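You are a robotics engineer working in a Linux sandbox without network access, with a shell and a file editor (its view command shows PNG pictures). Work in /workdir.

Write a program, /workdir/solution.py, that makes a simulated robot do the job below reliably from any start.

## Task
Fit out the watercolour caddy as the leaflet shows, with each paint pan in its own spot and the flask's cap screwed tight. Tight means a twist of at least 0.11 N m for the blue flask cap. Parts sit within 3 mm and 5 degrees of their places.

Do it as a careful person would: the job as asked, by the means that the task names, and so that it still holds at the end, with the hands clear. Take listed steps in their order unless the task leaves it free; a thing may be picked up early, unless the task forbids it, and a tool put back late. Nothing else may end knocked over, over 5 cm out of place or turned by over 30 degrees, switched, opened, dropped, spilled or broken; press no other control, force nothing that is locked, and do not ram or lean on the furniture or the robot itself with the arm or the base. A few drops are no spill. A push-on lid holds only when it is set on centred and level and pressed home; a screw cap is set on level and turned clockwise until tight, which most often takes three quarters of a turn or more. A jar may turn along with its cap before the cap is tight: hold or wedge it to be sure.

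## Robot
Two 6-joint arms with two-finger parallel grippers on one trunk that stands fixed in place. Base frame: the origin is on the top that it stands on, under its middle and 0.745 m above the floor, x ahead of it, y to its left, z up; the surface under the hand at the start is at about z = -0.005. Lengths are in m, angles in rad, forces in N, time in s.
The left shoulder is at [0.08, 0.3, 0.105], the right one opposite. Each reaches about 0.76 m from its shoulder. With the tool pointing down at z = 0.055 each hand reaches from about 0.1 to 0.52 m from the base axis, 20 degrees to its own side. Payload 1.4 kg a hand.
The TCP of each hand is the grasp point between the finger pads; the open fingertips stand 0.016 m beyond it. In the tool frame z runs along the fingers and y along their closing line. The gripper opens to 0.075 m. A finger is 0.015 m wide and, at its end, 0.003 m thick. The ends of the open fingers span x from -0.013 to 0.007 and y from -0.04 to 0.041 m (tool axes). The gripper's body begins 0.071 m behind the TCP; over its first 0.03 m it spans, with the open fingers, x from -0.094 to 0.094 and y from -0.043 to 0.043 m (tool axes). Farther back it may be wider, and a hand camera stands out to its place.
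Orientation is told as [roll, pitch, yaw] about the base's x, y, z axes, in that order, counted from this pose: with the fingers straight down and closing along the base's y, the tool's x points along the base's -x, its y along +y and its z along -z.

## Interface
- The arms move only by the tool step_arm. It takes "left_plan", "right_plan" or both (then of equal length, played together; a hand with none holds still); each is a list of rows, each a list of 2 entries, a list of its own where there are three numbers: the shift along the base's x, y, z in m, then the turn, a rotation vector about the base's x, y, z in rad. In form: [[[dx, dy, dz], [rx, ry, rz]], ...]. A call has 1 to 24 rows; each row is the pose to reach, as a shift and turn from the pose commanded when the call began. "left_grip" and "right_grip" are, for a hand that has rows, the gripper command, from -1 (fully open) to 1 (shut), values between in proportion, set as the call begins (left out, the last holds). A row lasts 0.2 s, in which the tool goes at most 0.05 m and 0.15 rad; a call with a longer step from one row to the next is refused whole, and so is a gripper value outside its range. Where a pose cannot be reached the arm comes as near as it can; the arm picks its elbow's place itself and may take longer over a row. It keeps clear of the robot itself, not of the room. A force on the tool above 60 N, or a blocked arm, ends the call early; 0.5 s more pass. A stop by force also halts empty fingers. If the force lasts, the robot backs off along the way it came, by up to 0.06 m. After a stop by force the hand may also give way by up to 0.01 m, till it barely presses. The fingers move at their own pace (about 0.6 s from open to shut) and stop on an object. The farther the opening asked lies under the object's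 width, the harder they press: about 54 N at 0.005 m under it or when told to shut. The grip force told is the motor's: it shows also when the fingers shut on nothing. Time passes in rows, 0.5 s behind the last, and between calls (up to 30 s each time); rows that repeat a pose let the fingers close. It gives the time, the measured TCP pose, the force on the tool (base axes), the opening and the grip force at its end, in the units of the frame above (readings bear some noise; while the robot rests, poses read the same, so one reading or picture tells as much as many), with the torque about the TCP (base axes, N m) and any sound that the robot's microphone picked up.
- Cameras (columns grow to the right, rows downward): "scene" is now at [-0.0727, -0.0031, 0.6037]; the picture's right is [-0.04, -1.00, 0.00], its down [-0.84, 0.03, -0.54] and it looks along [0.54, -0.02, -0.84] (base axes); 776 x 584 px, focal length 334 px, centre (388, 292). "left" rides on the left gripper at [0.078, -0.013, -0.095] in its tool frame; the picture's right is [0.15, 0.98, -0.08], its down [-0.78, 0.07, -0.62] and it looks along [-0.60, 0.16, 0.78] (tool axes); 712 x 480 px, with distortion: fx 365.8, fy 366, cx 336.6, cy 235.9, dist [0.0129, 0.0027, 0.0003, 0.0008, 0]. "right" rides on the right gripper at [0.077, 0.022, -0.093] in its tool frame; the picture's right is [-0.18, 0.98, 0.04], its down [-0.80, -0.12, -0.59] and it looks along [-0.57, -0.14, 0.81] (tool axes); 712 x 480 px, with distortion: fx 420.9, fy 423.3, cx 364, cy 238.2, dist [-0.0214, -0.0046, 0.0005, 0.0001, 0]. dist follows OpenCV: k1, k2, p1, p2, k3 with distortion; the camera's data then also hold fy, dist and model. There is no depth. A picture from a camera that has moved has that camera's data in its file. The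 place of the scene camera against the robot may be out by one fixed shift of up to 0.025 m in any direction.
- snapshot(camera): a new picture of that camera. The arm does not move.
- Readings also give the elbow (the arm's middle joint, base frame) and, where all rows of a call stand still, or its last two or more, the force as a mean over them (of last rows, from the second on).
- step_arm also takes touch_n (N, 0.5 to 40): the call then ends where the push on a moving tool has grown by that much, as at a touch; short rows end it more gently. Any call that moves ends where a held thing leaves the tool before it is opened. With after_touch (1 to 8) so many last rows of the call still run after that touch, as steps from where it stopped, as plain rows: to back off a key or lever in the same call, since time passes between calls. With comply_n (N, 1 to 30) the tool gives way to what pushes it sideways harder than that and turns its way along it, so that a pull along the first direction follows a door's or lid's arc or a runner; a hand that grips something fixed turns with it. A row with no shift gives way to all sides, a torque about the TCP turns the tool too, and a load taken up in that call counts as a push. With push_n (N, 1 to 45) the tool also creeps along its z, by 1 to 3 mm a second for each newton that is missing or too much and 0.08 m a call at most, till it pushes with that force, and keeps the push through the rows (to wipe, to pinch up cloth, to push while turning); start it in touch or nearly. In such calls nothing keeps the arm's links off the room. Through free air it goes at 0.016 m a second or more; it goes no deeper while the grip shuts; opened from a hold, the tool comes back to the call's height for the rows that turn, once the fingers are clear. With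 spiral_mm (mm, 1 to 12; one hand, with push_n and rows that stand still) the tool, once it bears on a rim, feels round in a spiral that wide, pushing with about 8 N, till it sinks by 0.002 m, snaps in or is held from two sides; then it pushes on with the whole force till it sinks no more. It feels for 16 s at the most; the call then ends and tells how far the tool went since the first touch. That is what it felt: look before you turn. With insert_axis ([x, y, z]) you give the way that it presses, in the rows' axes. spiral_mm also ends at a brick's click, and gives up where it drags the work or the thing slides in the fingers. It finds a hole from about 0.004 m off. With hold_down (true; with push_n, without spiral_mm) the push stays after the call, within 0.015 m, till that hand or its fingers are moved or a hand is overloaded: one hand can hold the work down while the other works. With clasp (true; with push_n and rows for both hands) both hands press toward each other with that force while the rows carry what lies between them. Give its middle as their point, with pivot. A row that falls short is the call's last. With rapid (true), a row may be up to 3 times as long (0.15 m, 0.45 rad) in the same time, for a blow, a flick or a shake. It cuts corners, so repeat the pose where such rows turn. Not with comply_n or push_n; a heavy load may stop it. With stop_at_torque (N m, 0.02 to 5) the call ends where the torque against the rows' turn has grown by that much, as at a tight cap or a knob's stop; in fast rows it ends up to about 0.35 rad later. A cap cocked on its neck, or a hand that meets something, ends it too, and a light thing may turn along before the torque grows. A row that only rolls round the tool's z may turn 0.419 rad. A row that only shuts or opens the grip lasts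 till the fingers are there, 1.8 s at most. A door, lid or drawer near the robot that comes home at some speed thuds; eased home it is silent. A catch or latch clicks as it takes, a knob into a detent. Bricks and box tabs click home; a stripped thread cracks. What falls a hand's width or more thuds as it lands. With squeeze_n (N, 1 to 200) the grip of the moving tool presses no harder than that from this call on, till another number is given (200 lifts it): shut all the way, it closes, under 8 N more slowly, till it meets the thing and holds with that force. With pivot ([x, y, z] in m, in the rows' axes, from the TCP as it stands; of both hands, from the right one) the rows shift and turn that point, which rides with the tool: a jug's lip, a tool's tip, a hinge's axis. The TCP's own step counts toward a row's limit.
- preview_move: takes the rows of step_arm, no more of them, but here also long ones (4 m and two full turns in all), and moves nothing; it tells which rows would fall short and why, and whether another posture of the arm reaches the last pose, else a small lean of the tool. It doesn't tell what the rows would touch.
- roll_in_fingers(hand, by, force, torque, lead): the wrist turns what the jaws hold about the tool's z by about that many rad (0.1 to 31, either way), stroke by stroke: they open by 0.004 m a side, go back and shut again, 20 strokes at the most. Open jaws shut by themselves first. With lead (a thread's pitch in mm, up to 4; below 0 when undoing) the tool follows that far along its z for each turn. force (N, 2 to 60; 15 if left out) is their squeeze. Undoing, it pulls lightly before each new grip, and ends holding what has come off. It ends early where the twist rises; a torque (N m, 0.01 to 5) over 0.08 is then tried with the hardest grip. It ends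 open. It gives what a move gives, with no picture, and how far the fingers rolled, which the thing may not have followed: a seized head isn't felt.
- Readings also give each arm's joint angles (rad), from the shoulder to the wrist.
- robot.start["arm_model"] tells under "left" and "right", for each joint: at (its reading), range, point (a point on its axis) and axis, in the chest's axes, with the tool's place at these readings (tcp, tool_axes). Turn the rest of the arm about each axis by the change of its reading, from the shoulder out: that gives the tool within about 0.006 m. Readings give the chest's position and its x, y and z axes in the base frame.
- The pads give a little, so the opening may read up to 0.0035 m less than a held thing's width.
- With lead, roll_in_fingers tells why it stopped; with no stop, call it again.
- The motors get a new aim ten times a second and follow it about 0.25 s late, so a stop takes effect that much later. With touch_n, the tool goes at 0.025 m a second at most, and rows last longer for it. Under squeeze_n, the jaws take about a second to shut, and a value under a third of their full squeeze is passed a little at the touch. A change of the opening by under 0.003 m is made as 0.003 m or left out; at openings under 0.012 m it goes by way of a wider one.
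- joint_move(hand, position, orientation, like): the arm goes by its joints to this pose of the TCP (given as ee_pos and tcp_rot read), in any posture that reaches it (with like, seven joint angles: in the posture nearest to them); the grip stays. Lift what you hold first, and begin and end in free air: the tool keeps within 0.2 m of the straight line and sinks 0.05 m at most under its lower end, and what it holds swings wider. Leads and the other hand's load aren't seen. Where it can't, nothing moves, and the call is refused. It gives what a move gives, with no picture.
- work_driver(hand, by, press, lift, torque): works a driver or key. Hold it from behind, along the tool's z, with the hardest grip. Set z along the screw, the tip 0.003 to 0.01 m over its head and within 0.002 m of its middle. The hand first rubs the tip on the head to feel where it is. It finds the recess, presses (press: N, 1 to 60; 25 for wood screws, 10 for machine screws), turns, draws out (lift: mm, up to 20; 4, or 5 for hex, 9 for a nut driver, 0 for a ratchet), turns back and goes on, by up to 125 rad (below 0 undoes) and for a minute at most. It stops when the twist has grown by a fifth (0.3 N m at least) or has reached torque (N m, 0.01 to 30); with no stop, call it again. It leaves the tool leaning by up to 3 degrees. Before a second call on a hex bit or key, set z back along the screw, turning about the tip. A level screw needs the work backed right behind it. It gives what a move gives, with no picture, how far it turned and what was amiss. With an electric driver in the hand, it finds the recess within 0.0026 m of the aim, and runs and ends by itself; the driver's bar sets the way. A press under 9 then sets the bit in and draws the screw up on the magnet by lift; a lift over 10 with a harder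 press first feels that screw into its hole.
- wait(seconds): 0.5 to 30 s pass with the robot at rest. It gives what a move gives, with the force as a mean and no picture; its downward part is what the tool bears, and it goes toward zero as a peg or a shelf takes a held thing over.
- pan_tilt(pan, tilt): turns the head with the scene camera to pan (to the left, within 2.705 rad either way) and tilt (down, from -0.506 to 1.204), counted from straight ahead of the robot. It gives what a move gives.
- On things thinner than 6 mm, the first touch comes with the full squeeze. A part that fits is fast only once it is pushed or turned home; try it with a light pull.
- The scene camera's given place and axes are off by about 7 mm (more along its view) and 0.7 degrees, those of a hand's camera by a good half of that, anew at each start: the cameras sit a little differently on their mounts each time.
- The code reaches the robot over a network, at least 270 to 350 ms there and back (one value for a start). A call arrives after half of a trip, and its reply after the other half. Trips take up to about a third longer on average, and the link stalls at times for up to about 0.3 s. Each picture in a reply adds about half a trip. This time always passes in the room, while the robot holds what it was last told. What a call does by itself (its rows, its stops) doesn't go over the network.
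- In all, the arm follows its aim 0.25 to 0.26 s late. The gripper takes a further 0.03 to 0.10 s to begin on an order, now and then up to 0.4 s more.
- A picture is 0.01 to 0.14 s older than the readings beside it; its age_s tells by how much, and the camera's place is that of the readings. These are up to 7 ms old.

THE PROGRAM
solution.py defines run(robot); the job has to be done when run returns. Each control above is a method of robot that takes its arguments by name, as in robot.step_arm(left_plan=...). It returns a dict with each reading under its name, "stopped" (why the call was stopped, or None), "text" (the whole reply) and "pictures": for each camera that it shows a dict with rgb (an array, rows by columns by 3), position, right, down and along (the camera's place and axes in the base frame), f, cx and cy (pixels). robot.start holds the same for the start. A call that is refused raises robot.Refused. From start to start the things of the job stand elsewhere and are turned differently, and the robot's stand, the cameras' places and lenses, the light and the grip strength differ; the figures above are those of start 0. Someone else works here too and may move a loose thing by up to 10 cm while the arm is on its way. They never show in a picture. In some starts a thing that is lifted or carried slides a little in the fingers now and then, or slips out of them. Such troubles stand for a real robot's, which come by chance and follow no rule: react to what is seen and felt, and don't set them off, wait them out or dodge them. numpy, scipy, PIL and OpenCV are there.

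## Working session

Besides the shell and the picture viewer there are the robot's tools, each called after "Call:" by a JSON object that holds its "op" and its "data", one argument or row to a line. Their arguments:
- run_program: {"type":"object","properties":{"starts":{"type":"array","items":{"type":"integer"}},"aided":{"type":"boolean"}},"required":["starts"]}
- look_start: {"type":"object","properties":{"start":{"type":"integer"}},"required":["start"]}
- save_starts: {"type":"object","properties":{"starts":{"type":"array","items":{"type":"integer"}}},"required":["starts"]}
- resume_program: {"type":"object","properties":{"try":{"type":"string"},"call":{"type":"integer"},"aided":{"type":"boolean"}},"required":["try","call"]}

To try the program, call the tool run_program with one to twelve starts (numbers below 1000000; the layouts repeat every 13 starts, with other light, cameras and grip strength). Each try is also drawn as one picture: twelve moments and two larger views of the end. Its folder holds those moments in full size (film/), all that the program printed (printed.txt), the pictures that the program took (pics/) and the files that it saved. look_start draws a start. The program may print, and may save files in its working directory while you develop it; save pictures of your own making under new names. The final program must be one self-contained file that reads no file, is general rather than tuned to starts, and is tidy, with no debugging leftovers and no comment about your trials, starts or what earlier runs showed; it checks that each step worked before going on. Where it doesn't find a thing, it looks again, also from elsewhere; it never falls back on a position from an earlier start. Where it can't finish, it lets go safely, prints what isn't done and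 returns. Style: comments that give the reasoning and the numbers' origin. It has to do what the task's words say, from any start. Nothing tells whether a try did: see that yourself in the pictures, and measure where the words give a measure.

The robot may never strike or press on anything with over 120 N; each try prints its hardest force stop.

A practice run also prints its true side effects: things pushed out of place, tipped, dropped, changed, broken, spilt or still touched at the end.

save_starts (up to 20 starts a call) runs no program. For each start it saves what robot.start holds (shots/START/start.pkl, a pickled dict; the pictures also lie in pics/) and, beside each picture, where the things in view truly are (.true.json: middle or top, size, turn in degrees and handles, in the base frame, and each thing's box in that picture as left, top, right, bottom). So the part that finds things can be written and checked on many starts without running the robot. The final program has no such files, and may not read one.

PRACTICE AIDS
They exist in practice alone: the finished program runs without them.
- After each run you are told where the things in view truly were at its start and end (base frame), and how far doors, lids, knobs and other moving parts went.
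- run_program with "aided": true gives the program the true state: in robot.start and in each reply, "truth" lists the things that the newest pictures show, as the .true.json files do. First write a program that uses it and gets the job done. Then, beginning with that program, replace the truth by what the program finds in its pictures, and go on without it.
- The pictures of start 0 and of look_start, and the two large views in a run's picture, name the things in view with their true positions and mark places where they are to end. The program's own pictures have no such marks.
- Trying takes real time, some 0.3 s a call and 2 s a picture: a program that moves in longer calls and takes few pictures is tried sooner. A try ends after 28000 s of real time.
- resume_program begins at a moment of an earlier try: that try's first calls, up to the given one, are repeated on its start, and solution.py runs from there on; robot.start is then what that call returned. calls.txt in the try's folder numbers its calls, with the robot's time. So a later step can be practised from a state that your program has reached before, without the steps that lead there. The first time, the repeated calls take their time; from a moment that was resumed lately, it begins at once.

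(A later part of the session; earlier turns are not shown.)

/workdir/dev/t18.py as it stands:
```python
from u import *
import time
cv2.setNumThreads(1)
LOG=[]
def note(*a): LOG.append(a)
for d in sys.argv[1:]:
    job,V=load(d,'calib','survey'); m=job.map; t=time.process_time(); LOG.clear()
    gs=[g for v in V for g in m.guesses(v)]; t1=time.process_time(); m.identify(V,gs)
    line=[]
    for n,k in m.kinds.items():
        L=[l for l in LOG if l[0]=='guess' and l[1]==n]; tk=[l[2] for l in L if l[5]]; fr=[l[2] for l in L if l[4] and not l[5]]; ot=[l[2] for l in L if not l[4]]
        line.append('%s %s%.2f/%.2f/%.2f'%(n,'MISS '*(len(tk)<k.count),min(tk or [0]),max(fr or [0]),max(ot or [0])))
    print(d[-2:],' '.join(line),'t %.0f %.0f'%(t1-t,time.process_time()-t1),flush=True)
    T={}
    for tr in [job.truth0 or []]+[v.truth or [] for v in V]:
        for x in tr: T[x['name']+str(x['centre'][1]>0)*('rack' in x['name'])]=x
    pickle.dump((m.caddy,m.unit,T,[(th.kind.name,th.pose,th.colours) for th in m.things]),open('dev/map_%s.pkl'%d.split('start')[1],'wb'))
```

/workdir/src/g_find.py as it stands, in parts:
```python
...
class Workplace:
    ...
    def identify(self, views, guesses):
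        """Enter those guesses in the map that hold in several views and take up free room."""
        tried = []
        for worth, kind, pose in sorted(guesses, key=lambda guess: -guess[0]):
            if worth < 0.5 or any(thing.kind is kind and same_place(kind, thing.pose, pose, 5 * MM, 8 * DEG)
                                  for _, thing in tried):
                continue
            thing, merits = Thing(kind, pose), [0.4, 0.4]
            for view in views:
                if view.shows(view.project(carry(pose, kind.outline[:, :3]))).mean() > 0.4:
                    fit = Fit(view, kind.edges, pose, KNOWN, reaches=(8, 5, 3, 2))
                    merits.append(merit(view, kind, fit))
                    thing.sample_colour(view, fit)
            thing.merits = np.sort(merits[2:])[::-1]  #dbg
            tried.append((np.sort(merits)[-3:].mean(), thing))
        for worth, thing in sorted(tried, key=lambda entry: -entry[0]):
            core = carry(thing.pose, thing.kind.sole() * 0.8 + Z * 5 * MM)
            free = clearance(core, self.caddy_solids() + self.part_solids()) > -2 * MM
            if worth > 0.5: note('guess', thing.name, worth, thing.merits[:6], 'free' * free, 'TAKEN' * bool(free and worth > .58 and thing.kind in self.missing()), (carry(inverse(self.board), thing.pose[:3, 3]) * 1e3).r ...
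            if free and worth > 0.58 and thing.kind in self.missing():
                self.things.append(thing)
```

```bash
cd /workdir; sed -i "s/'free' \* free/'free' * bool(free)/" src/g_find.py; export OMP_NUM_THREADS=1 OPENBLAS_NUM_THREADS=1; (python3 dev/t18.py runs/009_start{39,40,41,42,43} & python3 dev/t18.py runs/009_start{44,45,47,48,49}; wait)
```

```text
[0] guess rack 0.946 [0.97 0.94 0.93 0.91 0.83 0.82] free TAKEN [ 149.6 -378.9   -0.9] 8
[0] guess dish 0.945 [0.96 0.95 0.93 0.91 0.68 0.39] free TAKEN [ -16.2 -498.4   -1. ] 40
[0] guess rack 0.928 [0.93 0.93 0.92 0.9  0.88 0.88] free TAKEN [149.   -0.6  -0.3] 5
[0] guess cap 0.924 [0.95 0.94 0.88 0.86 0.86 0.84] free TAKEN [   6.5 -428.    -1.4] 0
[0] guess brush 0.918 [0.94 0.92 0.9  0.88 0.85 0.84] free TAKEN [151.3 216.6   6.6] -177
[0] guess brush 0.914 [0.94 0.92 0.88 0.86 0.85 0.85]   [153.4 222.    5.3] -177
[0] guess pan 0.912 [0.96 0.92 0.86 0.78] free TAKEN [-15.6 193.8  -0.6] 43
[0] guess pan 0.911 [0.95 0.94 0.84 0.76 0.7  0.55] free TAKEN [  29.7 -313.8   -0.9] 112
[0] guess pan 0.881 [0.91 0.9  0.84 0.76 0.76 0.69] free TAKEN [ 30.8 215.6  -0.7] 98
[0] guess pan 0.876 [0.96 0.91 0.76 0.71 0.64 0.59] free TAKEN [  26.2 -375.1   -1. ] 61
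[0] guess pan 0.863 [0.95 0.83 0.81 0.78 0.7 ] free TAKEN [ 12.3 264.3  -0.1] 142
[0] guess flask 0.859 [0.9  0.85 0.82 0.78 0.77 0.72] free TAKEN [  73.5 -432.    -1.2] 0
[0] guess rack 0.847 [0.88 0.85 0.81 0.79 0.76 0.7 ]   [ 146.1 -353.2   -2.2] 8
[0] guess pan 0.838 [0.85 0.83 0.83 0.76 0.74 0.63] free TAKEN [ 77.9 288.9   0.4] 68
[0] guess pan 0.837 [0.85 0.85 0.8  0.79 0.77 0.7 ] free TAKEN [  81.2 -325.5   -1. ] 89
[0] guess pan 0.829 [0.88 0.84 0.78 0.77 0.76 0.65] free TAKEN [112.1 193.5  -0.6] 24
[0] guess cup 0.825 [0.85 0.82 0.8  0.72 0.72 0.56] free TAKEN [ 145.4 -518.5   -0.8] -3
[0] guess rack 0.818 [0.89 0.81 0.76 0.75 0.74 0.69]   [149.9 -28.3   0.6] 5
[0] guess pan 0.811 [0.82 0.81 0.8  0.68] free TAKEN [ -26.3 -295.9   -0.6] 46
[0] guess pan 0.809 [0.85 0.81 0.77 0.73 0.73 0.68] free TAKEN [ 108.9 -275.1   -1.4] 39
[0] guess rack 0.794 [0.83 0.78 0.77 0.76 0.74 0.69]   [ 150.5 -405.4   -1.1] 8
[0] guess eraser 0.793 [0.84 0.79 0.75 0.74 0.63 0.53] free TAKEN [  79.2 -492.9   -1.1] 63
[0] guess rack 0.788 [0.85 0.76 0.76 0.7  0.7  0.59]   [150.3  23.6   0.7] 5
[0] guess rack 0.785 [0.85 0.81 0.7  0.67 0.66 0.63]   [ 146.4 -327.2   -1.5] 8
[0] guess pan 0.783 [0.89 0.87 0.59] free TAKEN [-41.8 248.5  -1.5] 12
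[0] guess pan 0.739 [0.84 0.7  0.67] free TAKEN [ -40.  -366.9   -1.5] 6
[0] guess rack 0.697 [0.83 0.63 0.62 0.61 0.55 0.53]   [150.2  50.    0.8] 5
[0] guess eraser 0.638 [0.8  0.69 0.42 0.17 0.16 0.15] free  [ 132.4 -551.2   -0.2] 95
[0] guess pan 0.619 [0.63 0.62 0.6  0.58 0.53 0.44]   [ 150.3 -418.2    1.6] 9
[0] guess pan 0.609 [0.63 0.62 0.57 0.56 0.48 0.47]   [ 144.7 -339.5    2.6] 9
[0] guess rack 0.598 [0.62 0.59 0.59 0.58 0.55 0.54]   [ 148.5 -369.1   -0.9] 8
[0] guess eraser 0.57 [0.59 0.58 0.53 0.53 0.47 0.47]   [149.2 -71.4   0.9] 94
[0] guess brush 0.57 [0.6  0.58 0.53 0.52 0.47 0.45]   [155.8 206.2   5.5] 5
[0] guess brush 0.57 [0.58 0.58 0.55 0.54 0.52 0.52]   [153.4 216.1   4.4] 4
[0] guess pan 0.55 [0.59 0.53 0.53 0.48 0.45 0.42]   [ 146.2 -366.     2.4] 8
[0] guess pan 0.55 [0.56 0.54 0.54 0.49 0.4  0.37]   [ 146.7 -390.9    4. ] 10
[0] guess dish 0.549 [0.56 0.56 0.53 0.49 0.47 0.36]   [145.3  42.4   2. ] 5
[0] guess pan 0.545 [0.57 0.54 0.52 0.48 0.48 0.47]   [ 143.8 -312.9    2.4] 9
[0] guess dish 0.532 [0.54 0.53 0.52 0.5  0.49 0.49]   [ 150.2 -354.4   -5.7] 8
[0] guess pan 0.523 [0.54 0.53 0.49 0.48 0.46 0.43]   [149.4 -16.2   2.8] 5
[0] guess eraser 0.513 [0.61 0.5  0.43 0.36 0.28]   [  7.6 264.8   0.5] 52
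[0] guess pan 0.501 [0.51 0.5  0.49 0.49 0.45 0.41]   [146.4  36.7   0.3] 7
44 rack MISS 0.00/0.00/0.00 pan MISS 0.00/0.00/0.00 flask MISS 0.00/0.00/0.00 cap MISS 0.00/0.00/0.00 eraser MISS 0.00/0.00/0.00 dish MISS 0.00/0.00/0.00 cup MISS 0.00/0.00/0.00 brush MISS 0.00/0.00/0.00 t 28 2
[0] guess brush 0.944 [0.96 0.94 0.93 0.91 0.88 0.85] free TAKEN [153.6 222.9   3.1] 172
[0] guess rack 0.94 [0.94 0.94 0.94 0.92 0.89 0.86] free TAKEN [149.3  -0.6   0.1] 172
[0] guess rack 0.935 [0.96 0.96 0.88 0.86 0.84 0.82] free TAKEN [ 148.2 -367.7   -1. ] 173
[0] guess cap 0.932 [0.95 0.93 0.92 0.85 0.7 ] free TAKEN [  23.3 -413.    -0.2] 8
[0] guess rack 0.926 [0.96 0.93 0.88 0.88 0.86 0.84]   [ 143.4 -371.2    1.5] 172
[0] guess brush 0.913 [0.95 0.9  0.89 0.85 0.84 0.81]   [149.5 217.9   8. ] 172
[0] guess pan 0.896 [0.95 0.87 0.87] free TAKEN [-38.7 183.   -1.3] 28
[0] guess pan 0.869 [0.91 0.85 0.85 0.83 0.81] free TAKEN [  31.1 -301.6   -0.8] 169
[0] guess pan 0.868 [0.98 0.82 0.8  0.8  0.78 0.74] free TAKEN [ 23.7 220.5  -0.6] 158
[0] guess cup 0.853 [0.9  0.84 0.82 0.79 0.7  0.62] free TAKEN [ 131.7 -504.8   -1.5] 20
[0] guess pan 0.842 [0.85 0.85 0.82 0.79 0.55] free TAKEN [ -2.2 266.2  -2.5] 52
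[0] guess brush 0.841 [0.91 0.83 0.78 0.72 0.69 0.62]   [150.1 227.4   7. ] 171
[0] guess rack 0.835 [0.91 0.82 0.78 0.73 0.66 0.63]   [ 148.5 -393.9   -0.5] 173
[0] guess pan 0.821 [0.84 0.83 0.79 0.78 0.73 0.65] free TAKEN [ 74.1 269.   -2. ] 160
[0] guess rack 0.805 [0.87 0.79 0.76 0.75 0.71 0.69]   [ 148.1 -340.9   -1.1] 173
[0] guess rack 0.8 [0.88 0.76 0.76 0.74 0.73 0.72]   [149.3  26.3   0.1] 172
[0] guess pan 0.796 [0.85 0.78 0.76 0.6 ] free TAKEN [  35.7 -343.9   -2.1] 154
[0] guess rack 0.793 [0.81 0.8  0.77 0.71 0.71 0.7 ]   [149.1 -27.3   0.3] 173
[0] guess pan 0.776 [0.8  0.77 0.76 0.74 0.74 0.7 ] free TAKEN [ 76.2 223.1  -1.1] 160
[0] guess eraser 0.77 [0.82 0.77 0.72 0.69] free TAKEN [  69.3 -534.4    1.1] 171
[0] guess dish 0.763 [0.95 0.94] free TAKEN [ -31.4 -526.3   -0.8] 58
[0] guess pan 0.753 [0.8  0.74 0.72 0.72 0.64 0.6 ] free TAKEN [  96.3 -297.9   -0.5] 153
[0] guess rack 0.751 [0.79 0.76 0.7  0.66 0.53 0.47]   [ 148.6 -420.7   -0.4] 173
[0] guess brush 0.75 [0.83 0.71 0.71 0.69 0.65 0.6 ]   [150.2 235.1   7. ] 172
[0] guess flask 0.73 [0.76 0.74 0.69 0.65 0.63 0.58] free TAKEN [  85.7 -449.8   -2.8] 25
[0] guess pan 0.725 [0.77 0.74 0.66 0.66 0.39 0.27] free TAKEN [  86.7 -382.5   -0.5] 166
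[0] guess pan 0.712 [0.78 0.75 0.61] free TAKEN [ -26.  -291.8   -2.4] 78
[0] guess pan 0.697 [0.72 0.7  0.68] free TAKEN [ -19.7 -346.8   -0.8] 60
[0] guess rack 0.687 [0.84 0.63 0.59 0.58 0.56 0.46]   [148.9  53.    0.4] 172
[0] guess pan 0.662 [0.82 0.61 0.56] free TAKEN [-55.3 277.8  -0.2] 55
[0] guess pan 0.638 [0.66 0.63 0.62 0.52 0.48 0.47]   [145.3  13.    0.1] 173
[0] guess brush 0.617 [0.63 0.62 0.6  0.58 0.54 0.53]   [153.6 222.3   3.3] -9
[0] guess eraser 0.595 [0.66 0.6  0.52 0.5  0.49 0.36]   [ 146.1 -296.2    2. ] 82
[0] guess brush 0.587 [0.61 0.58 0.57 0.56 0.53 0.51]   [151.7 217.6   5.3] -8
[0] guess pan 0.569 [0.59 0.56 0.56 0.54 0.53 0.47]   [ 146.4 -327.     2.1] 173
[0] guess pan 0.564 [0.59 0.57 0.53 0.51 0.41 0.28]   [ 146.  -406.1    3.6] 174
[0] guess flask 0.562 [0.58 0.57 0.54 0.45 0.41 0.27]   [114.4  -8.7  -4.3] 82
[0] guess pan 0.554 [0.57 0.55 0.54 0.51 0.51 0.48]   [ 146.4 -353.6    2.5] 174
[0] guess dish 0.516 [0.53 0.51 0.51 0.46 0.44 0.41]   [146.4  41.4   0.8] 173
[0] guess pan 0.509 [0.56 0.5  0.47 0.39 0.36 0.32]   [145.4  38.4   0. ] 174
[0] guess flask 0.508 [0.58 0.55 0.33 0.32 0.3  0.26]   [122.1  43.4  -1.3] 83
[0] guess dish 0.506 [0.53 0.5  0.49 0.48 0.46 0.41]   [ 144.4 -325.6    0.9] 173
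39 rack MISS 0.00/0.00/0.00 pan MISS 0.00/0.00/0.00 flask MISS 0.00/0.00/0.00 cap MISS 0.00/0.00/0.00 eraser MISS 0.00/0.00/0.00 dish MISS 0.00/0.00/0.00 cup MISS 0.00/0.00/0.00 brush MISS 0.00/0.00/0.00 t 30 2
[0] guess rack 0.95 [0.96 0.95 0.94 0.93 0.92 0.88] free TAKEN [151.8  14.1  -0.4] 17
[0] guess rack 0.942 [0.98 0.98 0.86 0.83 0.78 0.72] free TAKEN [ 133.6 -346.9    1.5] 7
[0] guess cap 0.939 [0.95 0.94 0.93 0.9  0.48 0.21] free TAKEN [  13.9 -428.4    0.2] 1
[0] guess pan 0.873 [0.88 0.88 0.86 0.79 0.7  0.69] free TAKEN [  35.4 -302.1    0.5] 85
[0] guess rack 0.871 [0.93 0.88 0.8  0.74 0.74 0.73]   [154.3 -11.7   0.6] 17
[0] guess pan 0.867 [0.88 0.86 0.86 0.84 0.8  0.8 ] free TAKEN [  32.  -350.6   -0.9] 169
[0] guess cup 0.863 [0.89 0.86 0.84 0.82 0.78 0.12] free TAKEN [ 146.6 -469.6   -0.5] -1
[0] guess pan 0.858 [0.93 0.88 0.77] free TAKEN [ -22.3 -280.4   -1.1] 140
[0] guess rack 0.848 [0.93 0.82 0.8  0.79 0.78 0.76]   [151.1  36.9   0.7] 17
[0] guess pan 0.841 [0.88 0.83 0.82 0.72] free TAKEN [ 11.4 228.    0.6] 106
[0] guess pan 0.839 [0.87 0.83 0.82 0.81 0.8 ] free TAKEN [  73.4 -272.1   -0. ] 12
[0] guess brush 0.839 [0.97 0.89 0.66 0.65 0.61 0.54] free TAKEN [158.6 211.8   3.8] -168
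[0] guess pan 0.835 [0.9  0.84 0.77 0.74 0.64] free TAKEN [ 34.8 183.7  -0.6] 41
[0] guess pan 0.832 [0.92 0.81 0.77 0.74 0.71 0.43] free TAKEN [ 76.  226.7  -1.1] 84
[0] guess pan 0.829 [0.86 0.82 0.8  0.78 0.77 0.62] free TAKEN [ 87.1 172.9  -1.3] 99
[0] guess rack 0.823 [0.83 0.82 0.81 0.77 0.45 0.39]   [ 132.3 -326.2   -2.5] 7
[0] guess pan 0.81 [0.83 0.83 0.77 0.73 0.72 0.64] free TAKEN [  78.3 -318.8   -2.8] 156
[0] guess pan 0.808 [0.89 0.82 0.72] free TAKEN [ -21.8 -330.2   -0.4] 15
[0] guess eraser 0.807 [0.87 0.78 0.77 0.74 0.71 0.33] free TAKEN [  43.7 -495.9   -2.4] 172
[0] guess rack 0.793 [0.82 0.81 0.75 0.68 0.59 0.52]   [ 135.9 -322.5    1.5] 7
[0] guess rack 0.788 [0.84 0.78 0.74 0.71 0.6  0.48]   [ 127.8 -373.3   -1.5] 7
[0] guess eraser 0.788 [0.79 0.79 0.79 0.77 0.39 0.21]   [  49.  -495.4   -1. ] 172
[0] guess rack 0.777 [0.89 0.74 0.7  0.59 0.53 0.4 ]   [ 131.3 -369.4    1.6] 8
[0] guess flask 0.764 [0.78 0.78 0.74 0.73 0.63 0.62] free TAKEN [  74.6 -442.9   -2.7] 16
[0] guess dish 0.739 [0.93 0.89 0.25] free TAKEN [ -42.7 -499.9   -0.7] 170
[0] guess rack 0.705 [0.81 0.67 0.64 0.46 0.41 0.39]   [ 125.5 -397.5   -1.5] 8
[0] guess rack 0.67 [0.79 0.61 0.61 0.53 0.53 0.52]   [149.   44.1   1.5] 16
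[0] guess eraser 0.646 [0.72 0.71 0.5  0.49 0.45 0.43]   [155.1 -50.7   1. ] 107
[0] guess pan 0.643 [0.9  0.63] free TAKEN [-28.4 202.9   0.1] 117
[0] guess eraser 0.582 [0.67 0.55 0.53 0.5  0.39 0.34]   [ 139.8 -284.5    0.3] 97
[0] guess pan 0.569 [0.64 0.6  0.47 0.47 0.37] free  [ 205.8 -498.6   -3. ] 99
[0] guess brush 0.568 [0.6  0.56 0.55 0.52 0.5  0.41]   [157.5 204.5   5. ] 13
[0] guess dish 0.567 [0.63 0.56 0.51 0.49 0.46 0.45]   [145.7  53.4   1.9] 16
[0] guess dish 0.556 [0.6  0.58 0.49 0.38 0.36 0.3 ]   [ 133.1 -361.4   -8.2] 8
[0] guess pan 0.555 [0.87] free  [-51.7 256.8   1.1] 18
[0] guess pan 0.553 [0.59 0.57 0.5  0.49 0.47 0.44]   [148.9  24.9  -0.1] 16
[0] guess dish 0.552 [0.64 0.57 0.44 0.44 0.41 0.4 ]   [ 134.  -307.4    3.4] 7
[0] guess brush 0.543 [0.58 0.54 0.51 0.46 0.44 0.4 ]   [156.3 212.7   6.3] 12
[0] guess dish 0.524 [0.55 0.51 0.51 0.51 0.44 0.34]   [ 138.9 -341.7   -4. ] 7
[0] guess pan 0.521 [0.54 0.53 0.5  0.45 0.44 0.43]   [147.4  48.7  -0.2] 14
[0] guess flask 0.514 [0.52 0.51 0.51 0.4  0.35 0.28] free  [ 100.6 -365.6    0.9] 8
[0] guess flask 0.513 [0.57 0.49 0.48 0.48 0.46 0.44]   [126.1  15.4  -5.4] 17
[0] guess dish 0.513 [0.53 0.5  0.5  0.48 0.48 0.32]   [ 137.9 -336.2   -4. ] 8
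[0] guess brush 0.511 [0.55 0.5  0.48 0.43 0.36 0.33] free  [ 108.4 -361.3    3.9] 7
[0] guess dish 0.508 [0.58 0.49 0.46 0.41 0.38 0.32]   [ 127.3 -340.4    0.4] 7
[0] guess brush 0.503 [0.55 0.49 0.46 0.37 0.34 0.33] free  [ 107.9 -363.7    4.1] -173
[0] guess flask 0.502 [0.61 0.5  0.38 0.31 0.19 0.18] free  [114.9  75.9  -0.4] 15
45 rack MISS 0.00/0.00/0.00 pan MISS 0.00/0.00/0.00 flask MISS 0.00/0.00/0.00 cap MISS 0.00/0.00/0.00 eraser MISS 0.00/0.00/0.00 dish MISS 0.00/0.00/0.00 cup MISS 0.00/0.00/0.00 brush MISS 0.00/0.00/0.00 t 25 2
[0] guess rack 0.954 [0.96 0.95 0.95 0.86 0.85 0.83] free TAKEN [ 159.7 -328.4   -1.1] 172
[0] guess dish 0.929 [0.96 0.95 0.89 0.8  0.75] free TAKEN [  25.2 -494.9    0.7] 1
[0] guess rack 0.926 [0.93 0.93 0.92 0.89 0.86 0.74] free TAKEN [139.3  26.   -0.6] 170
[0] guess cap 0.923 [0.93 0.92 0.92 0.91 0.88 0.88] free TAKEN [  45.2 -399.7    0.1] -1
[0] guess pan 0.921 [0.96 0.93 0.87 0.85 0.84 0.74] free TAKEN [ 64.5 197.1  -0.9] 48
[0] guess pan 0.863 [0.94 0.83 0.82 0.8  0.76 0.67] free TAKEN [ 64.7 280.2  -2.5] 51
[0] guess pan 0.862 [0.94 0.83 0.81 0.79 0.68 0.58] free TAKEN [ -6.8 185.   -1.4] 6
[0] guess cup 0.86 [0.88 0.85 0.85 0.85 0.83 0.8 ] free TAKEN [ 181.1 -436.9    0.1] 4
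[0] guess pan 0.858 [0.9  0.88 0.79 0.65] free TAKEN [-35.  259.   -2.7] 57
[0] guess pan 0.849 [0.93 0.85 0.76 0.68 0.66] free TAKEN [  45.  -338.6   -1.5] 113
[0] guess pan 0.839 [0.9  0.83 0.78] free TAKEN [   0.1 -318.1   -1.5] 169
[0] guess eraser 0.833 [0.84 0.83 0.82 0.81 0.81 0.7 ] free TAKEN [ 106.4 -448.1    0.8] 82
[0] guess pan 0.826 [0.86 0.83 0.79] free TAKEN [-74.2 264.3  -1.8] 146
[0] guess rack 0.824 [0.85 0.84 0.78 0.75 0.71 0.66]   [137.2  49.5   0.8] 169
[0] guess rack 0.812 [0.88 0.79 0.76 0.75 0.69 0.62]   [142.3   0.1   0.9] 170
[0] guess rack 0.809 [0.83 0.81 0.79 0.75 0.69 0.68]   [ 163.1 -353.    -0.6] 172
[0] guess pan 0.802 [0.86 0.82 0.73 0.65 0.64 0.52] free TAKEN [ 101.9 -264.    -1.2] 173
[0] guess pan 0.797 [0.83 0.8  0.75 0.75 0.65] free TAKEN [  47.4 -255.5   -1.2] 119
[0] guess flask 0.789 [0.84 0.78 0.75 0.68 0.63 0.54] free TAKEN [  89.4 -383.9   -2.6] 80
[0] guess rack 0.787 [0.8  0.79 0.78 0.76 0.7  0.67]   [ 156.5 -303.6   -0.4] 172
[0] guess pan 0.754 [0.79 0.74 0.73 0.7  0.65 0.61] free TAKEN [  87.5 -310.5   -1. ] 137
[0] guess brush 0.744 [0.86 0.78 0.6  0.59 0.53 0.52] free TAKEN [126.3 242.9   2.5] 169
[0] guess pan 0.728 [0.94 0.84] free TAKEN [-86.5 210.6  -1.4] 102
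[0] guess pan 0.724 [0.77 0.74 0.67] free TAKEN [ -10.6 -260.8   -1.5] -2
[0] guess rack 0.681 [0.69 0.68 0.68 0.67 0.62 0.61]   [ 166.4 -376.9   -2. ] 172
[0] guess brush 0.595 [0.64 0.58 0.56 0.47 0.41 0.41]   [127.3 210.3   5.4] -11
[0] guess pan 0.568 [0.64 0.56 0.5  0.49 0.45 0.44]   [125.5  93.1  -0.2] 170
[0] guess eraser 0.567 [0.7  0.6  0.33 0.15 0.14 0.12]   [ 99.6 334.5   0.9] 78
[0] guess dish 0.554 [0.57 0.55 0.54 0.49 0.47 0.43]   [ 153.  -287.1   -0.7] 171
[0] guess brush 0.553 [0.66 0.51 0.49 0.44 0.43 0.38]   [128.2 201.9   5.3] -11
[0] guess brush 0.545 [0.63 0.51 0.49 0.47 0.4  0.34]   [125.6 227.4   5.4] -11
[0] guess pan 0.544 [0.57 0.55 0.52 0.51 0.47 0.39]   [ 158.8 -341.     3.4] 172
[0] guess flask 0.542 [0.57 0.55 0.51 0.4  0.3  0.29] free  [ 130.3 -372.3    0.2] 82
[0] guess pan 0.539 [0.57 0.53 0.52 0.5  0.45 0.34]   [138.9  12.    3.9] 169
[0] guess eraser 0.534 [0.58 0.53 0.49 0.39 0.36 0.33]   [143.  -37.3   1.4] 80
[0] guess flask 0.531 [0.55 0.53 0.51 0.47 0.29 0.28]   [118.6  -6.8  -1.9] 80
[0] guess eraser 0.528 [0.59 0.56 0.44 0.38 0.38 0.35]   [ 62.5 201.2  -0.1] 139
[0] guess dish 0.522 [0.57 0.51 0.49 0.47 0.47 0.34]   [ 162.7 -367.    -0. ] 171
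[0] guess dish 0.519 [0.55 0.53 0.47 0.46 0.46 0.42]   [ 156.1 -338.8    2.4] 172
[0] guess eraser 0.518 [0.65 0.46 0.44 0.42 0.34 0.33]   [136.4   6.1   2.9] 80
[0] guess pan 0.511 [0.55 0.52 0.46 0.42 0.4  0.39]   [ 161.1 -367.4    1.4] 172
[0] guess pan 0.506 [0.58 0.48 0.46 0.41 0.38 0.26]   [ 95.  -92.3  -0.2] 73
[0] guess flask 0.503 [0.51 0.51 0.49 0.34 0.27 0.2 ] free  [ 128.5 -357.9   -0.2] 82
40 rack MISS 0.00/0.00/0.00 pan MISS 0.00/0.00/0.00 flask MISS 0.00/0.00/0.00 cap MISS 0.00/0.00/0.00 eraser MISS 0.00/0.00/0.00 dish MISS 0.00/0.00/0.00 cup MISS 0.00/0.00/0.00 brush MISS 0.00/0.00/0.00 t 26 2
< truncated lines 179-273 >
...0.76 0.68 0.66] free TAKEN [  22.7 -342.2   -1.5] 81
[0] guess rack 0.819 [0.9  0.81 0.75 0.73 0.71 0.71]   [146.2 -44.1   0.2] 7
[0] guess rack 0.818 [0.88 0.8  0.78 0.73 0.72 0.72]   [ 127.5 -379.    -1.5] 1
[0] guess eraser 0.816 [0.85 0.81 0.79 0.76 0.75 0.74] free TAKEN [  47.8 -485.2    0.6] 72
[0] guess pan 0.794 [0.8  0.79 0.79 0.74] free TAKEN [ -21.  -334.5   -0.8] 27
[0] guess pan 0.786 [0.85 0.8  0.71] free TAKEN [-35.8 205.8  -0.9] 117
[0] guess pan 0.776 [0.83 0.75 0.75 0.74 0.66 0.65] free TAKEN [ 93.2 203.4  -0.4] 107
[0] guess rack 0.762 [0.88 0.73 0.68 0.59 0.57 0.51]   [ 129.5 -373.2   -1.6] -180
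[0] guess rack 0.74 [0.74 0.74 0.74 0.72 0.72 0.72]   [145.7   5.1   0.1] 7
[0] guess pan 0.734 [0.83 0.73 0.64 0.57 0.56 0.49] free TAKEN [ 61.8 252.4   0.7] 71
[0] guess rack 0.711 [0.77 0.71 0.66 0.65 0.6  0.58]   [ 124.8 -403.4   -1.3] 1
[0] guess brush 0.707 [0.71 0.7  0.7  0.69 0.62 0.61]   [139.4 231.1   5.9] -174
[0] guess brush 0.643 [0.66 0.64 0.63 0.58 0.56 0.49]   [140.4 238.2   4.9] -175
[0] guess rack 0.638 [0.66 0.63 0.62 0.62 0.61 0.55]   [ 125.1 -360.4    0.3] -178
[0] guess dish 0.634 [0.67 0.64 0.59 0.55 0.53 0.53]   [150.9  -6.4  -5.5] 7
[0] guess eraser 0.582 [0.69 0.55 0.51 0.48 0.48 0.47]   [145.4 -84.3   1.2] 98
[0] guess dish 0.57 [0.6  0.58 0.52 0.51 0.5  0.49]   [ 132.9 -367.2   -7.8] 1
[0] guess dish 0.569 [0.6  0.56 0.54 0.51 0.47 0.43]   [ 132.3 -317.1   -1.6] 0
[0] guess eraser 0.568 [0.69 0.56 0.46 0.43 0.38 0.31]   [ 135.  -293.2   -0.7] 89
[0] guess pan 0.566 [0.9] free  [-49.6 253.2  -0.5] 76
[0] guess dish 0.562 [0.6  0.54 0.54 0.52 0.51 0.51]   [143.2  19.3   1.8] 8
[0] guess pan 0.555 [0.72 0.48 0.46 0.42 0.41 0.34]   [142.4 -82.8   0.8] 13
[0] guess flask 0.553 [0.59 0.53 0.53 0.32 0.3  0.26]   [118.7  13.3   1.6] 7
[0] guess pan 0.544 [0.55 0.55 0.53 0.46 0.44 0.44]   [ 133.9 -314.7    3.2] -1
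[0] guess pan 0.534 [0.55 0.53 0.52 0.48 0.45 0.45]   [ 123.7 -366.8    1.2] 0
[0] guess dish 0.533 [0.56 0.54 0.49 0.49 0.47 0.46]   [ 122.4 -394.5   -3. ] 1
[0] guess eraser 0.531 [0.6  0.51 0.48 0.42 0.34 0.31]   [  82.5 -122.1    0. ] 97
[0] guess pan 0.53 [0.62 0.49 0.48 0.45 0.39 0.3 ]   [154.9 -82.   -0.2] 105
[0] guess flask 0.526 [0.57 0.52 0.49 0.44 0.36 0.32]   [ 102.8 -373.1    0.3] 0
[0] guess pan 0.516 [0.52 0.52 0.51 0.45 0.43 0.42]   [ 120.7 -390.6   -0.7] 2
[0] guess cap 0.509 [0.52 0.5  0.5  0.47 0.4  0.37]   [138.7 -83.3   0.1] 0
[0] guess pan 0.508 [0.54 0.52 0.47 0.46 0.44 0.42]   [142.6 -31.5   1.1] 8
[0] guess pan 0.503 [0.55 0.52 0.43 0.42 0.39 0.34] free  [ 215.5 -528.8   -1.1] 106
48 rack MISS 0.00/0.00/0.00 pan MISS 0.00/0.00/0.00 flask MISS 0.00/0.00/0.00 cap MISS 0.00/0.00/0.00 eraser MISS 0.00/0.00/0.00 dish MISS 0.00/0.00/0.00 cup MISS 0.00/0.00/0.00 brush MISS 0.00/0.00/0.00 t 26 2
[0] guess rack 0.943 [0.96 0.95 0.93 0.9  0.9  0.87] free TAKEN [145.6   3.   -1.2] 2
[0] guess rack 0.941 [0.97 0.95 0.9  0.9  0.88 0.76] free TAKEN [ 135.7 -351.8   -1.1] 1
[0] guess cap 0.936 [0.95 0.94 0.92 0.92 0.9  0.75] free TAKEN [  17.1 -393.6    0.1] 5
[0] guess rack 0.923 [0.96 0.92 0.89 0.85 0.82 0.71]   [149.6  -2.9  -6.2] 3
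[0] guess brush 0.905 [0.94 0.9  0.87 0.86 0.75 0.58] free TAKEN [159.5 197.9   5.9] 7
[0] guess pan 0.888 [0.93 0.87 0.87 0.85 0.79 0.79] free TAKEN [  83.3 -300.7   -2.4] 173
[0] guess cup 0.88 [0.89 0.88 0.87 0.84 0.8  0.78] free TAKEN [ 152.8 -488.7   -0.4] 6
[0] guess pan 0.879 [0.89 0.88 0.86 0.86 0.84 0.77] free TAKEN [ 87.7 259.7  -1.3] 94
[0] guess pan 0.873 [0.9  0.89 0.83 0.81 0.71] free TAKEN [ 36.1 177.3  -1. ] 168
[0] guess pan 0.859 [0.9  0.87 0.81 0.7  0.67] free TAKEN [ -24.3 -343.8   -1.9] 134
[0] guess pan 0.856 [0.93 0.84 0.79 0.78 0.72 0.71] free TAKEN [  32.3 -277.7   -1.9] 48
[0] guess pan 0.852 [0.87 0.87 0.81 0.8  0.73 0.49] free TAKEN [ 94.5 166.4  -2. ] 174
[0] guess brush 0.847 [0.89 0.83 0.82 0.82 0.73 0.6 ]   [161.9 203.6   3. ] 7
[0] guess brush 0.841 [0.88 0.84 0.8  0.78 0.74 0.61]   [162.9 194.2   1.9] 6
[0] guess pan 0.837 [0.89 0.85 0.78 0.74 0.67 0.54] free TAKEN [  37.1 -336.    -2.5] 122
[0] guess rack 0.821 [0.91 0.79 0.77 0.68 0.66 0.65]   [ 133.  -377.4   -0.8] 1
[0] guess rack 0.819 [0.83 0.82 0.81 0.78 0.77 0.76]   [ 135.7 -327.4   -3.7] 1
[0] guess dish 0.817 [0.97 0.94 0.55] free TAKEN [ -51.  -491.7   -1.8] 111
[0] guess rack 0.815 [0.82 0.82 0.8  0.77 0.75 0.73]   [143.6 -22.8  -1.3] 2
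[0] guess rack 0.79 [0.83 0.77 0.77 0.75 0.73 0.64]   [ 140.3 -325.4   -0.6] 1
[0] guess rack 0.789 [0.83 0.77 0.77 0.71 0.6  0.57]   [148.2  26.8   0.8] 2
[0] guess pan 0.787 [0.79 0.79 0.78 0.75 0.74 0.74] free TAKEN [  84.1 -352.    -0.9] 166
[0] guess pan 0.774 [0.83 0.76 0.73 0.66] free TAKEN [ 30.  229.3  -1.6] 73
[0] guess rack 0.725 [0.83 0.7  0.64 0.56 0.56 0.54]   [ 130.  -403.5   -1.2] 1
[0] guess eraser 0.723 [0.73 0.72 0.72 0.69 0.66 0.63] free TAKEN [  49.3 -488.9    0.8] 44
[0] guess rack 0.718 [0.77 0.72 0.66 0.62 0.61 0.61]   [ 137.9 -345.6   -0.3] 0
[0] guess flask 0.707 [0.74 0.7  0.68 0.67 0.64 0.35] free TAKEN [  72.1 -415.1   -3.8] 72
[0] guess rack 0.655 [0.82 0.59 0.56 0.53 0.47 0.45]   [150.3  52.7   0.6] 2
[0] guess brush 0.654 [0.72 0.64 0.6  0.59 0.55 0.47]   [161.3 179.    3.8] 6
[0] guess pan 0.636 [0.87 0.54 0.5  0.3 ] free TAKEN [ -25.8 -276.6    0.8] 172
[0] guess brush 0.635 [0.71 0.64 0.56 0.56 0.53 0.47]   [162.1 184.5   2.8] 6
[0] guess pan 0.63 [0.66 0.65 0.58 0.53 0.51 0.48]   [141.2 -11.3   1.2] 3
[0] guess dish 0.61 [0.62 0.61 0.6  0.57 0.57 0.55]   [152.6  15.   -6.2] 3
[0] guess rack 0.601 [0.63 0.6  0.58 0.58 0.53 0.5 ]   [ 132.  -359.    -1.4] 2
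[0] guess dish 0.575 [0.62 0.57 0.53]   [ -83.5 -501.1    0.3] 112
[0] guess eraser 0.566 [0.58 0.57 0.55 0.49 0.44 0.37] free  [ 214.5 -552.6   -3.3] 98
[0] guess flask 0.552 [0.64 0.51 0.51 0.39 0.38 0.36]   [113.8  35.4  -2.2] 1
[0] guess eraser 0.551 [0.56 0.55 0.54 0.47 0.46 0.41]   [  85.4 -300.2   -0.7] 82
[0] guess dish 0.549 [0.57 0.54 0.53 0.53 0.52 0.52]   [145.1  44.8   1.2] 2
[0] guess pan 0.544 [0.56 0.54 0.53 0.43 0.39 0.37]   [ 132.1 -339.1    4.6] 1
[0] guess dish 0.543 [0.59 0.53 0.51 0.51 0.5  0.49]   [ 136.5 -312.    -1.1] 2
[0] guess pan 0.539 [0.81 0.41] free  [-58.9 199.5  -1.4] 151
[0] guess eraser 0.529 [0.55 0.52 0.52 0.51 0.45 0.38]   [147.9  70.4   0.5] 92
[0] guess pan 0.526 [0.53 0.53 0.52 0.51 0.48 0.46]   [144.9  40.2   1.5] 2
[0] guess dish 0.525 [0.56 0.53 0.49 0.46 0.46 0.46]   [140.1 -39.1   2.6] 2
[0] guess pan 0.517 [0.75] free  [-48.8 267.8  -0.6] 151
[0] guess dish 0.517 [0.54 0.53 0.49 0.47 0.47 0.45]   [ 127.  -394.5   -2.7] 2
[0] guess pan 0.51 [0.55 0.51 0.47 0.47 0.42 0.39] free  [ 219.2 -549.1    1.9] 101
42 rack MISS 0.00/0.00/0.00 pan MISS 0.00/0.00/0.00 flask MISS 0.00/0.00/0.00 cap MISS 0.00/0.00/0.00 eraser MISS 0.00/0.00/0.00 dish MISS 0.00/0.00/0.00 cup MISS 0.00/0.00/0.00 brush MISS 0.00/0.00/0.00 t 28 2
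[0] guess rack 0.954 [0.96 0.95 0.95 0.94 0.88 0.69] free TAKEN [ 146.  -352.    -1.1] 4
[0] guess cap 0.94 [0.96 0.96 0.9  0.86 0.85] free TAKEN [  22.2 -387.     0.3] 1
[0] guess rack 0.918 [0.97 0.95 0.84 0.83 0.81 0.8 ] free TAKEN [149.   -8.1   0.2] 4
[0] guess pan 0.894 [0.95 0.88 0.85 0.84 0.83 0.75] free TAKEN [ 97.  186.4  -1.3] 153
[0] guess pan 0.886 [0.94 0.88 0.84 0.78 0.7 ] free TAKEN [ 23.9 185.5  -1.8] 159
[0] guess brush 0.88 [0.89 0.89 0.86 0.82 0.65 0.6 ] free TAKEN [149.4 200.    4.6] -178
[0] guess cup 0.873 [0.89 0.88 0.85 0.82 0.8  0.71] free TAKEN [ 145.7 -473.5   -2. ] 2
[0] guess pan 0.87 [0.89 0.88 0.84 0.79 0.76 0.68] free TAKEN [ 80.4 233.   -2. ] 31
[0] guess pan 0.865 [0.89 0.86 0.84 0.81 0.79] free TAKEN [  25.5 -346.1   -0.9] 179
[0] guess pan 0.848 [0.91 0.85 0.78 0.66 0.45 0.42] free TAKEN [  75.2 -296.3   -3.6] 160
[0] guess pan 0.843 [0.89 0.88 0.76] free TAKEN [-27.  238.9  -1.6] 135
[0] guess rack 0.839 [0.9  0.82 0.8  0.78 0.68 0.6 ]   [ 144.1 -378.8   -2.3] 4
[0] guess rack 0.834 [0.89 0.83 0.78 0.77 0.69 0.66]   [ 145.1 -324.2   -2.9] 4
[0] guess brush 0.832 [0.9  0.87 0.73 0.64 0.61 0.6 ]   [155.2 200.8   2.3] -176
[0] guess pan 0.821 [0.88 0.81 0.77 0.73 0.72 0.58] free TAKEN [  22.6 -297.2   -2.2] 95
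[0] guess eraser 0.792 [0.83 0.78 0.77 0.74 0.71 0.63] free TAKEN [  50.1 -499.1   -0.4] 150
[0] guess pan 0.789 [0.86 0.75 0.75 0.73 0.58 0.17] free TAKEN [  82.9 -353.    -3.8] 39
[0] guess pan 0.779 [0.82 0.81 0.72 0.66 0.62 0.59]   [  89.  -352.7   -1.9] 39
[0] guess rack 0.779 [0.8  0.79 0.75 0.7  0.61 0.57]   [148.8  19.1  -0.7] 4
[0] guess rack 0.771 [0.91 0.72 0.68 0.66 0.66 0.59]   [146.  -36.2   0.2] 4
[0] guess rack 0.765 [0.8  0.76 0.73 0.67 0.56 0.43]   [ 144.4 -406.7   -2. ] 5
[0] guess pan 0.759 [0.8  0.75 0.72 0.72] free TAKEN [ 17.6 257.6  -1.1] 7
[0] guess pan 0.758 [0.92 0.7  0.66] free TAKEN [ -27.2 -272.8   -2.5] 177
[0] guess cap 0.747 [0.92 0.92 0.26 0.17 0.1 ]   [  17.  -389.3    0.6] -2
[0] guess dish 0.742 [0.94 0.89] free TAKEN [ -41.6 -476.6   -0.7] 98
[0] guess pan 0.738 [0.94 0.87] free TAKEN [ -35.9 -330.    -2.2] 143
[0] guess pan 0.733 [0.92 0.88] free TAKEN [-58.1 189.4  -1.3] 148
[0] guess flask 0.713 [0.76 0.71 0.67 0.44 0.35 0.25] free TAKEN [  58.8 -434.7   -5.6] 75
[0] guess cup 0.672 [0.85 0.72 0.44 0.31 0.25 0.23]   [ 140.3 -478.    -0.1] 3
[0] guess brush 0.64 [0.68 0.65 0.6  0.59 0.55 0.54]   [146.8 190.4   7.6] -177
[0] guess rack 0.633 [0.74 0.62 0.53 0.53 0.5  0.5 ]   [142.   -0.8   4. ] 4
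[0] guess brush 0.614 [0.63 0.62 0.59 0.58 0.52 0.5 ]   [153.  210.4   4.9] -177
[0] guess eraser 0.593 [0.82 0.51 0.46 0.28 0.27 0.26]   [ 135.2 -426.6    2.3] 93
[0] guess dish 0.581 [0.67 0.55 0.52 0.44 0.43 0.41]   [145.7   0.4   2.2] 4
[0] guess dish 0.567 [0.65 0.54 0.51 0.5  0.47 0.46]   [144.4  39.2  -0.4] 4
[0] guess dish 0.565 [0.58 0.57 0.54 0.53 0.49 0.48]   [150.5 -51.3  -7.1] 4
[0] guess pan 0.549 [0.63 0.58 0.44 0.44 0.43 0.4 ]   [ 140.2 -337.1    2.6] 4
[0] guess dish 0.547 [0.61 0.53 0.5  0.47 0.47 0.46]   [ 143.2 -306.3    0.1] 3
[0] guess dish 0.54 [0.61 0.53 0.48 0.43 0.42 0.42]   [ 142.6 -394.2   -0.3] 4
[0] guess dish 0.533 [0.55 0.54 0.52 0.36 0.33 0.31]   [ 142.  -366.8   -0.1] 5
[0] guess pan 0.531 [0.56 0.54 0.5  0.42 0.4  0.37]   [ 135.9 -426.3   -0.9] 6
[0] guess dish 0.531 [0.56 0.52 0.51 0.48 0.44 0.42]   [144.9 -15.8  -1.2] 4
[0] guess pan 0.53 [0.56 0.52 0.51 0.45 0.42 0.36]   [ 140.  -418.9    3.7] 4
[0] guess pan 0.53 [0.58 0.56 0.45 0.44 0.41 0.36]   [ 140.5 -364.6    2.6] 4
[0] guess eraser 0.507 [0.54 0.54 0.44 0.37 0.3  0.25] free  [ 210.5 -561.7    2.4] 8
[0] guess pan 0.507 [0.55 0.51 0.46 0.45 0.43 0.4 ]   [145.4 -21.5  -0.5] 3
[0] guess brush 0.504 [0.52 0.5  0.49 0.49 0.48 0.47]   [148.8 194.9   5.3] 3
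49 rack MISS 0.00/0.00/0.00 pan MISS 0.00/0.00/0.00 flask MISS 0.00/0.00/0.00 cap MISS 0.00/0.00/0.00 eraser MISS 0.00/0.00/0.00 dish MISS 0.00/0.00/0.00 cup MISS 0.00/0.00/0.00 brush MISS 0.00/0.00/0.00 t 29 1
[0] guess cap 0.96 [0.96 0.96 0.95 0.91 0.86 0.66] free TAKEN [  15.9 -453.6    0.4] 0
[0] guess rack 0.955 [0.96 0.95 0.95 0.94 0.93 0.86] free TAKEN [ 161.1 -369.2   -1.5] 1
[0] guess dish 0.949 [0.96 0.96 0.93] free TAKEN [ -28.9 -524.8   -1. ] 121
[0] guess rack 0.936 [0.96 0.95 0.89 0.89 0.89 0.86] free TAKEN [144.2   0.   -0.7] 175
[0] guess rack 0.909 [0.95 0.89 0.89 0.85 0.7  0.64]   [140.5   5.5   1.9] 173
[0] guess pan 0.903 [0.94 0.91 0.87 0.83 0.82 0.81] free TAKEN [ 104.7 -336.1   -0.9] 17
[0] guess brush 0.901 [0.91 0.9  0.89 0.87 0.59 0.57] free TAKEN [151.3 207.5   6.5] 6
[0] guess cup 0.883 [0.9  0.88 0.87 0.76 0.76 0.75] free TAKEN [ 157.8 -483.8   -2.1] 5
[0] guess pan 0.868 [0.89 0.86 0.86 0.85 0.84 0.83] free TAKEN [ 100.8 -297.9   -2.2] -2
[0] guess pan 0.855 [0.94 0.82 0.8  0.71 0.66 0.59] free TAKEN [  4.6 206.4  -0.4] 70
[0] guess pan 0.845 [0.85 0.84 0.84 0.82 0.75] free TAKEN [  31.2 -362.8   -1.4] 101
[0] guess pan 0.844 [0.91 0.86 0.76 0.73 0.6 ] free TAKEN [ 15.5 263.6   0.6] 21
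[0] guess pan 0.842 [0.87 0.85 0.8  0.7  0.69 0.62] free TAKEN [  29.9 -317.6   -1.5] 5
[0] guess pan 0.84 [0.85 0.84 0.82] free TAKEN [ -31.5 -292.6   -2.2] 158
[0] guess rack 0.836 [0.91 0.82 0.78 0.77 0.73 0.71]   [ 162.2 -344.    -0.6] 1
[0] guess rack 0.835 [0.88 0.83 0.79 0.75 0.71 0.69]   [ 159.5 -392.3   -0.7] 1
[0] guess rack 0.823 [0.85 0.84 0.78 0.78 0.71 0.71]   [139.8 -23.9  -0.1] 174
[0] guess pan 0.808 [0.93 0.77 0.73] free TAKEN [-56.8 178.   -0.7] 57
[0] guess pan 0.802 [0.87 0.79 0.75 0.72 0.66 0.63] free TAKEN [ 72.6 232.   -1.2] 90
[0] guess flask 0.801 [0.82 0.81 0.77 0.76 0.74 0.73] free TAKEN [  78.1 -409.8   -0.3] 60
[0] guess pan 0.795 [0.81 0.81 0.76 0.75 0.68 0.67] free TAKEN [ 78.3 171.4  -2.2] 8
[0] guess rack 0.778 [0.81 0.78 0.75 0.7  0.69 0.69]   [148.2  23.8  -0.2] 174
[0] guess eraser 0.778 [0.79 0.78 0.76 0.76 0.74 0.69] free TAKEN [  85.8 -495.8    0.4] 48
[0] guess pan 0.773 [0.83 0.75 0.74 0.72] free TAKEN [ -10.7 -356.    -2.4] 78
[0] guess pan 0.649 [0.86 0.69] free TAKEN [-59.4 257.7  -1.1] 147
[0] guess dish 0.618 [0.68 0.62 0.56 0.54 0.48 0.46]   [138.3 -38.1  -1.7] 175
[0] guess dish 0.605 [0.62 0.6  0.6  0.56 0.54 0.5 ]   [146.4 -12.   -6.5] 174
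[0] guess pan 0.591 [0.6  0.6  0.58 0.51 0.47 0.36]   [ 158.  -380.1    2.7] 1
[0] guess pan 0.59 [0.61 0.59 0.57 0.56 0.55 0.48] free  [ 216.4 -484.7   -0.8] 95
[0] guess pan 0.575 [0.61 0.56 0.56 0.5  0.5  0.46]   [ 159.6 -356.1    2.2] 1
[0] guess pan 0.574 [0.67 0.53 0.52 0.48 0.46 0.44]   [ 154.7 -431.6    1.5] 5
[0] guess eraser 0.561 [0.59 0.56 0.54 0.18 0.15 0.14] free  [ 151.3 -555.2   -0.1] 96
[0] guess eraser 0.544 [0.58 0.55 0.5  0.48 0.31 0.25]   [  82.1 -119.9   -0.1] 93
[0] guess pan 0.542 [0.58 0.57 0.47 0.46 0.42 0.39]   [ 156.4 -403.7    2.9] 1
[0] guess brush 0.54 [0.6  0.52 0.49 0.45 0.38 0.37]   [ 141.6 -370.5    2. ] 1
[0] guess dish 0.539 [0.58 0.52 0.52 0.5  0.46 0.44]   [ 154.6 -409.4   -0.4] 1
[0] guess pan 0.538 [0.59 0.52 0.5  0.5  0.46 0.43]   [ 161.7 -331.8    1.6] 2
[0] guess pan 0.537 [0.57 0.54 0.51 0.5  0.48 0.44]   [146.   36.5   0.9] -5
[0] guess pan 0.533 [0.57 0.53 0.5  0.47 0.47 0.46]   [150.2  65.7  -0.4] 175
[0] guess pan 0.531 [0.56 0.54 0.5  0.47 0.44 0.42]   [ 162.8 -306.3    4.7] 0
[0] guess dish 0.529 [0.54 0.54 0.51 0.49 0.48 0.38]   [ 156.5 -385.5   -1. ] 1
[0] guess brush 0.526 [0.55 0.51 0.51 0.47 0.44 0.41]   [ 141.1 -362.5    3.2] 1
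[0] guess eraser 0.523 [0.53 0.52 0.52 0.47 0.46 0.43]   [133.2 -62.6  -0.2] 85
[0] guess dish 0.522 [0.58 0.52 0.47 0.46 0.46 0.41]   [138.1 -13.8   1.9] 175
[0] guess brush 0.518 [0.59 0.52 0.45 0.42 0.36 0.36]   [ 141.7 -363.9    2.4] -179
[0] guess brush 0.518 [0.56 0.5  0.49 0.44 0.44 0.37]   [ 141.8 -356.2    2.8] 1
[0] guess eraser 0.515 [0.64 0.45 0.45 0.43 0.42 0.39]   [ 154.3 -429.     0.9] 90
43 rack MISS 0.00/0.00/0.00 pan MISS 0.00/0.00/0.00 flask MISS 0.00/0.00/0.00 cap MISS 0.00/0.00/0.00 eraser MISS 0.00/0.00/0.00 dish MISS 0.00/0.00/0.00 cup MISS 0.00/0.00/0.00 brush MISS 0.00/0.00/0.00 t 22 2
```

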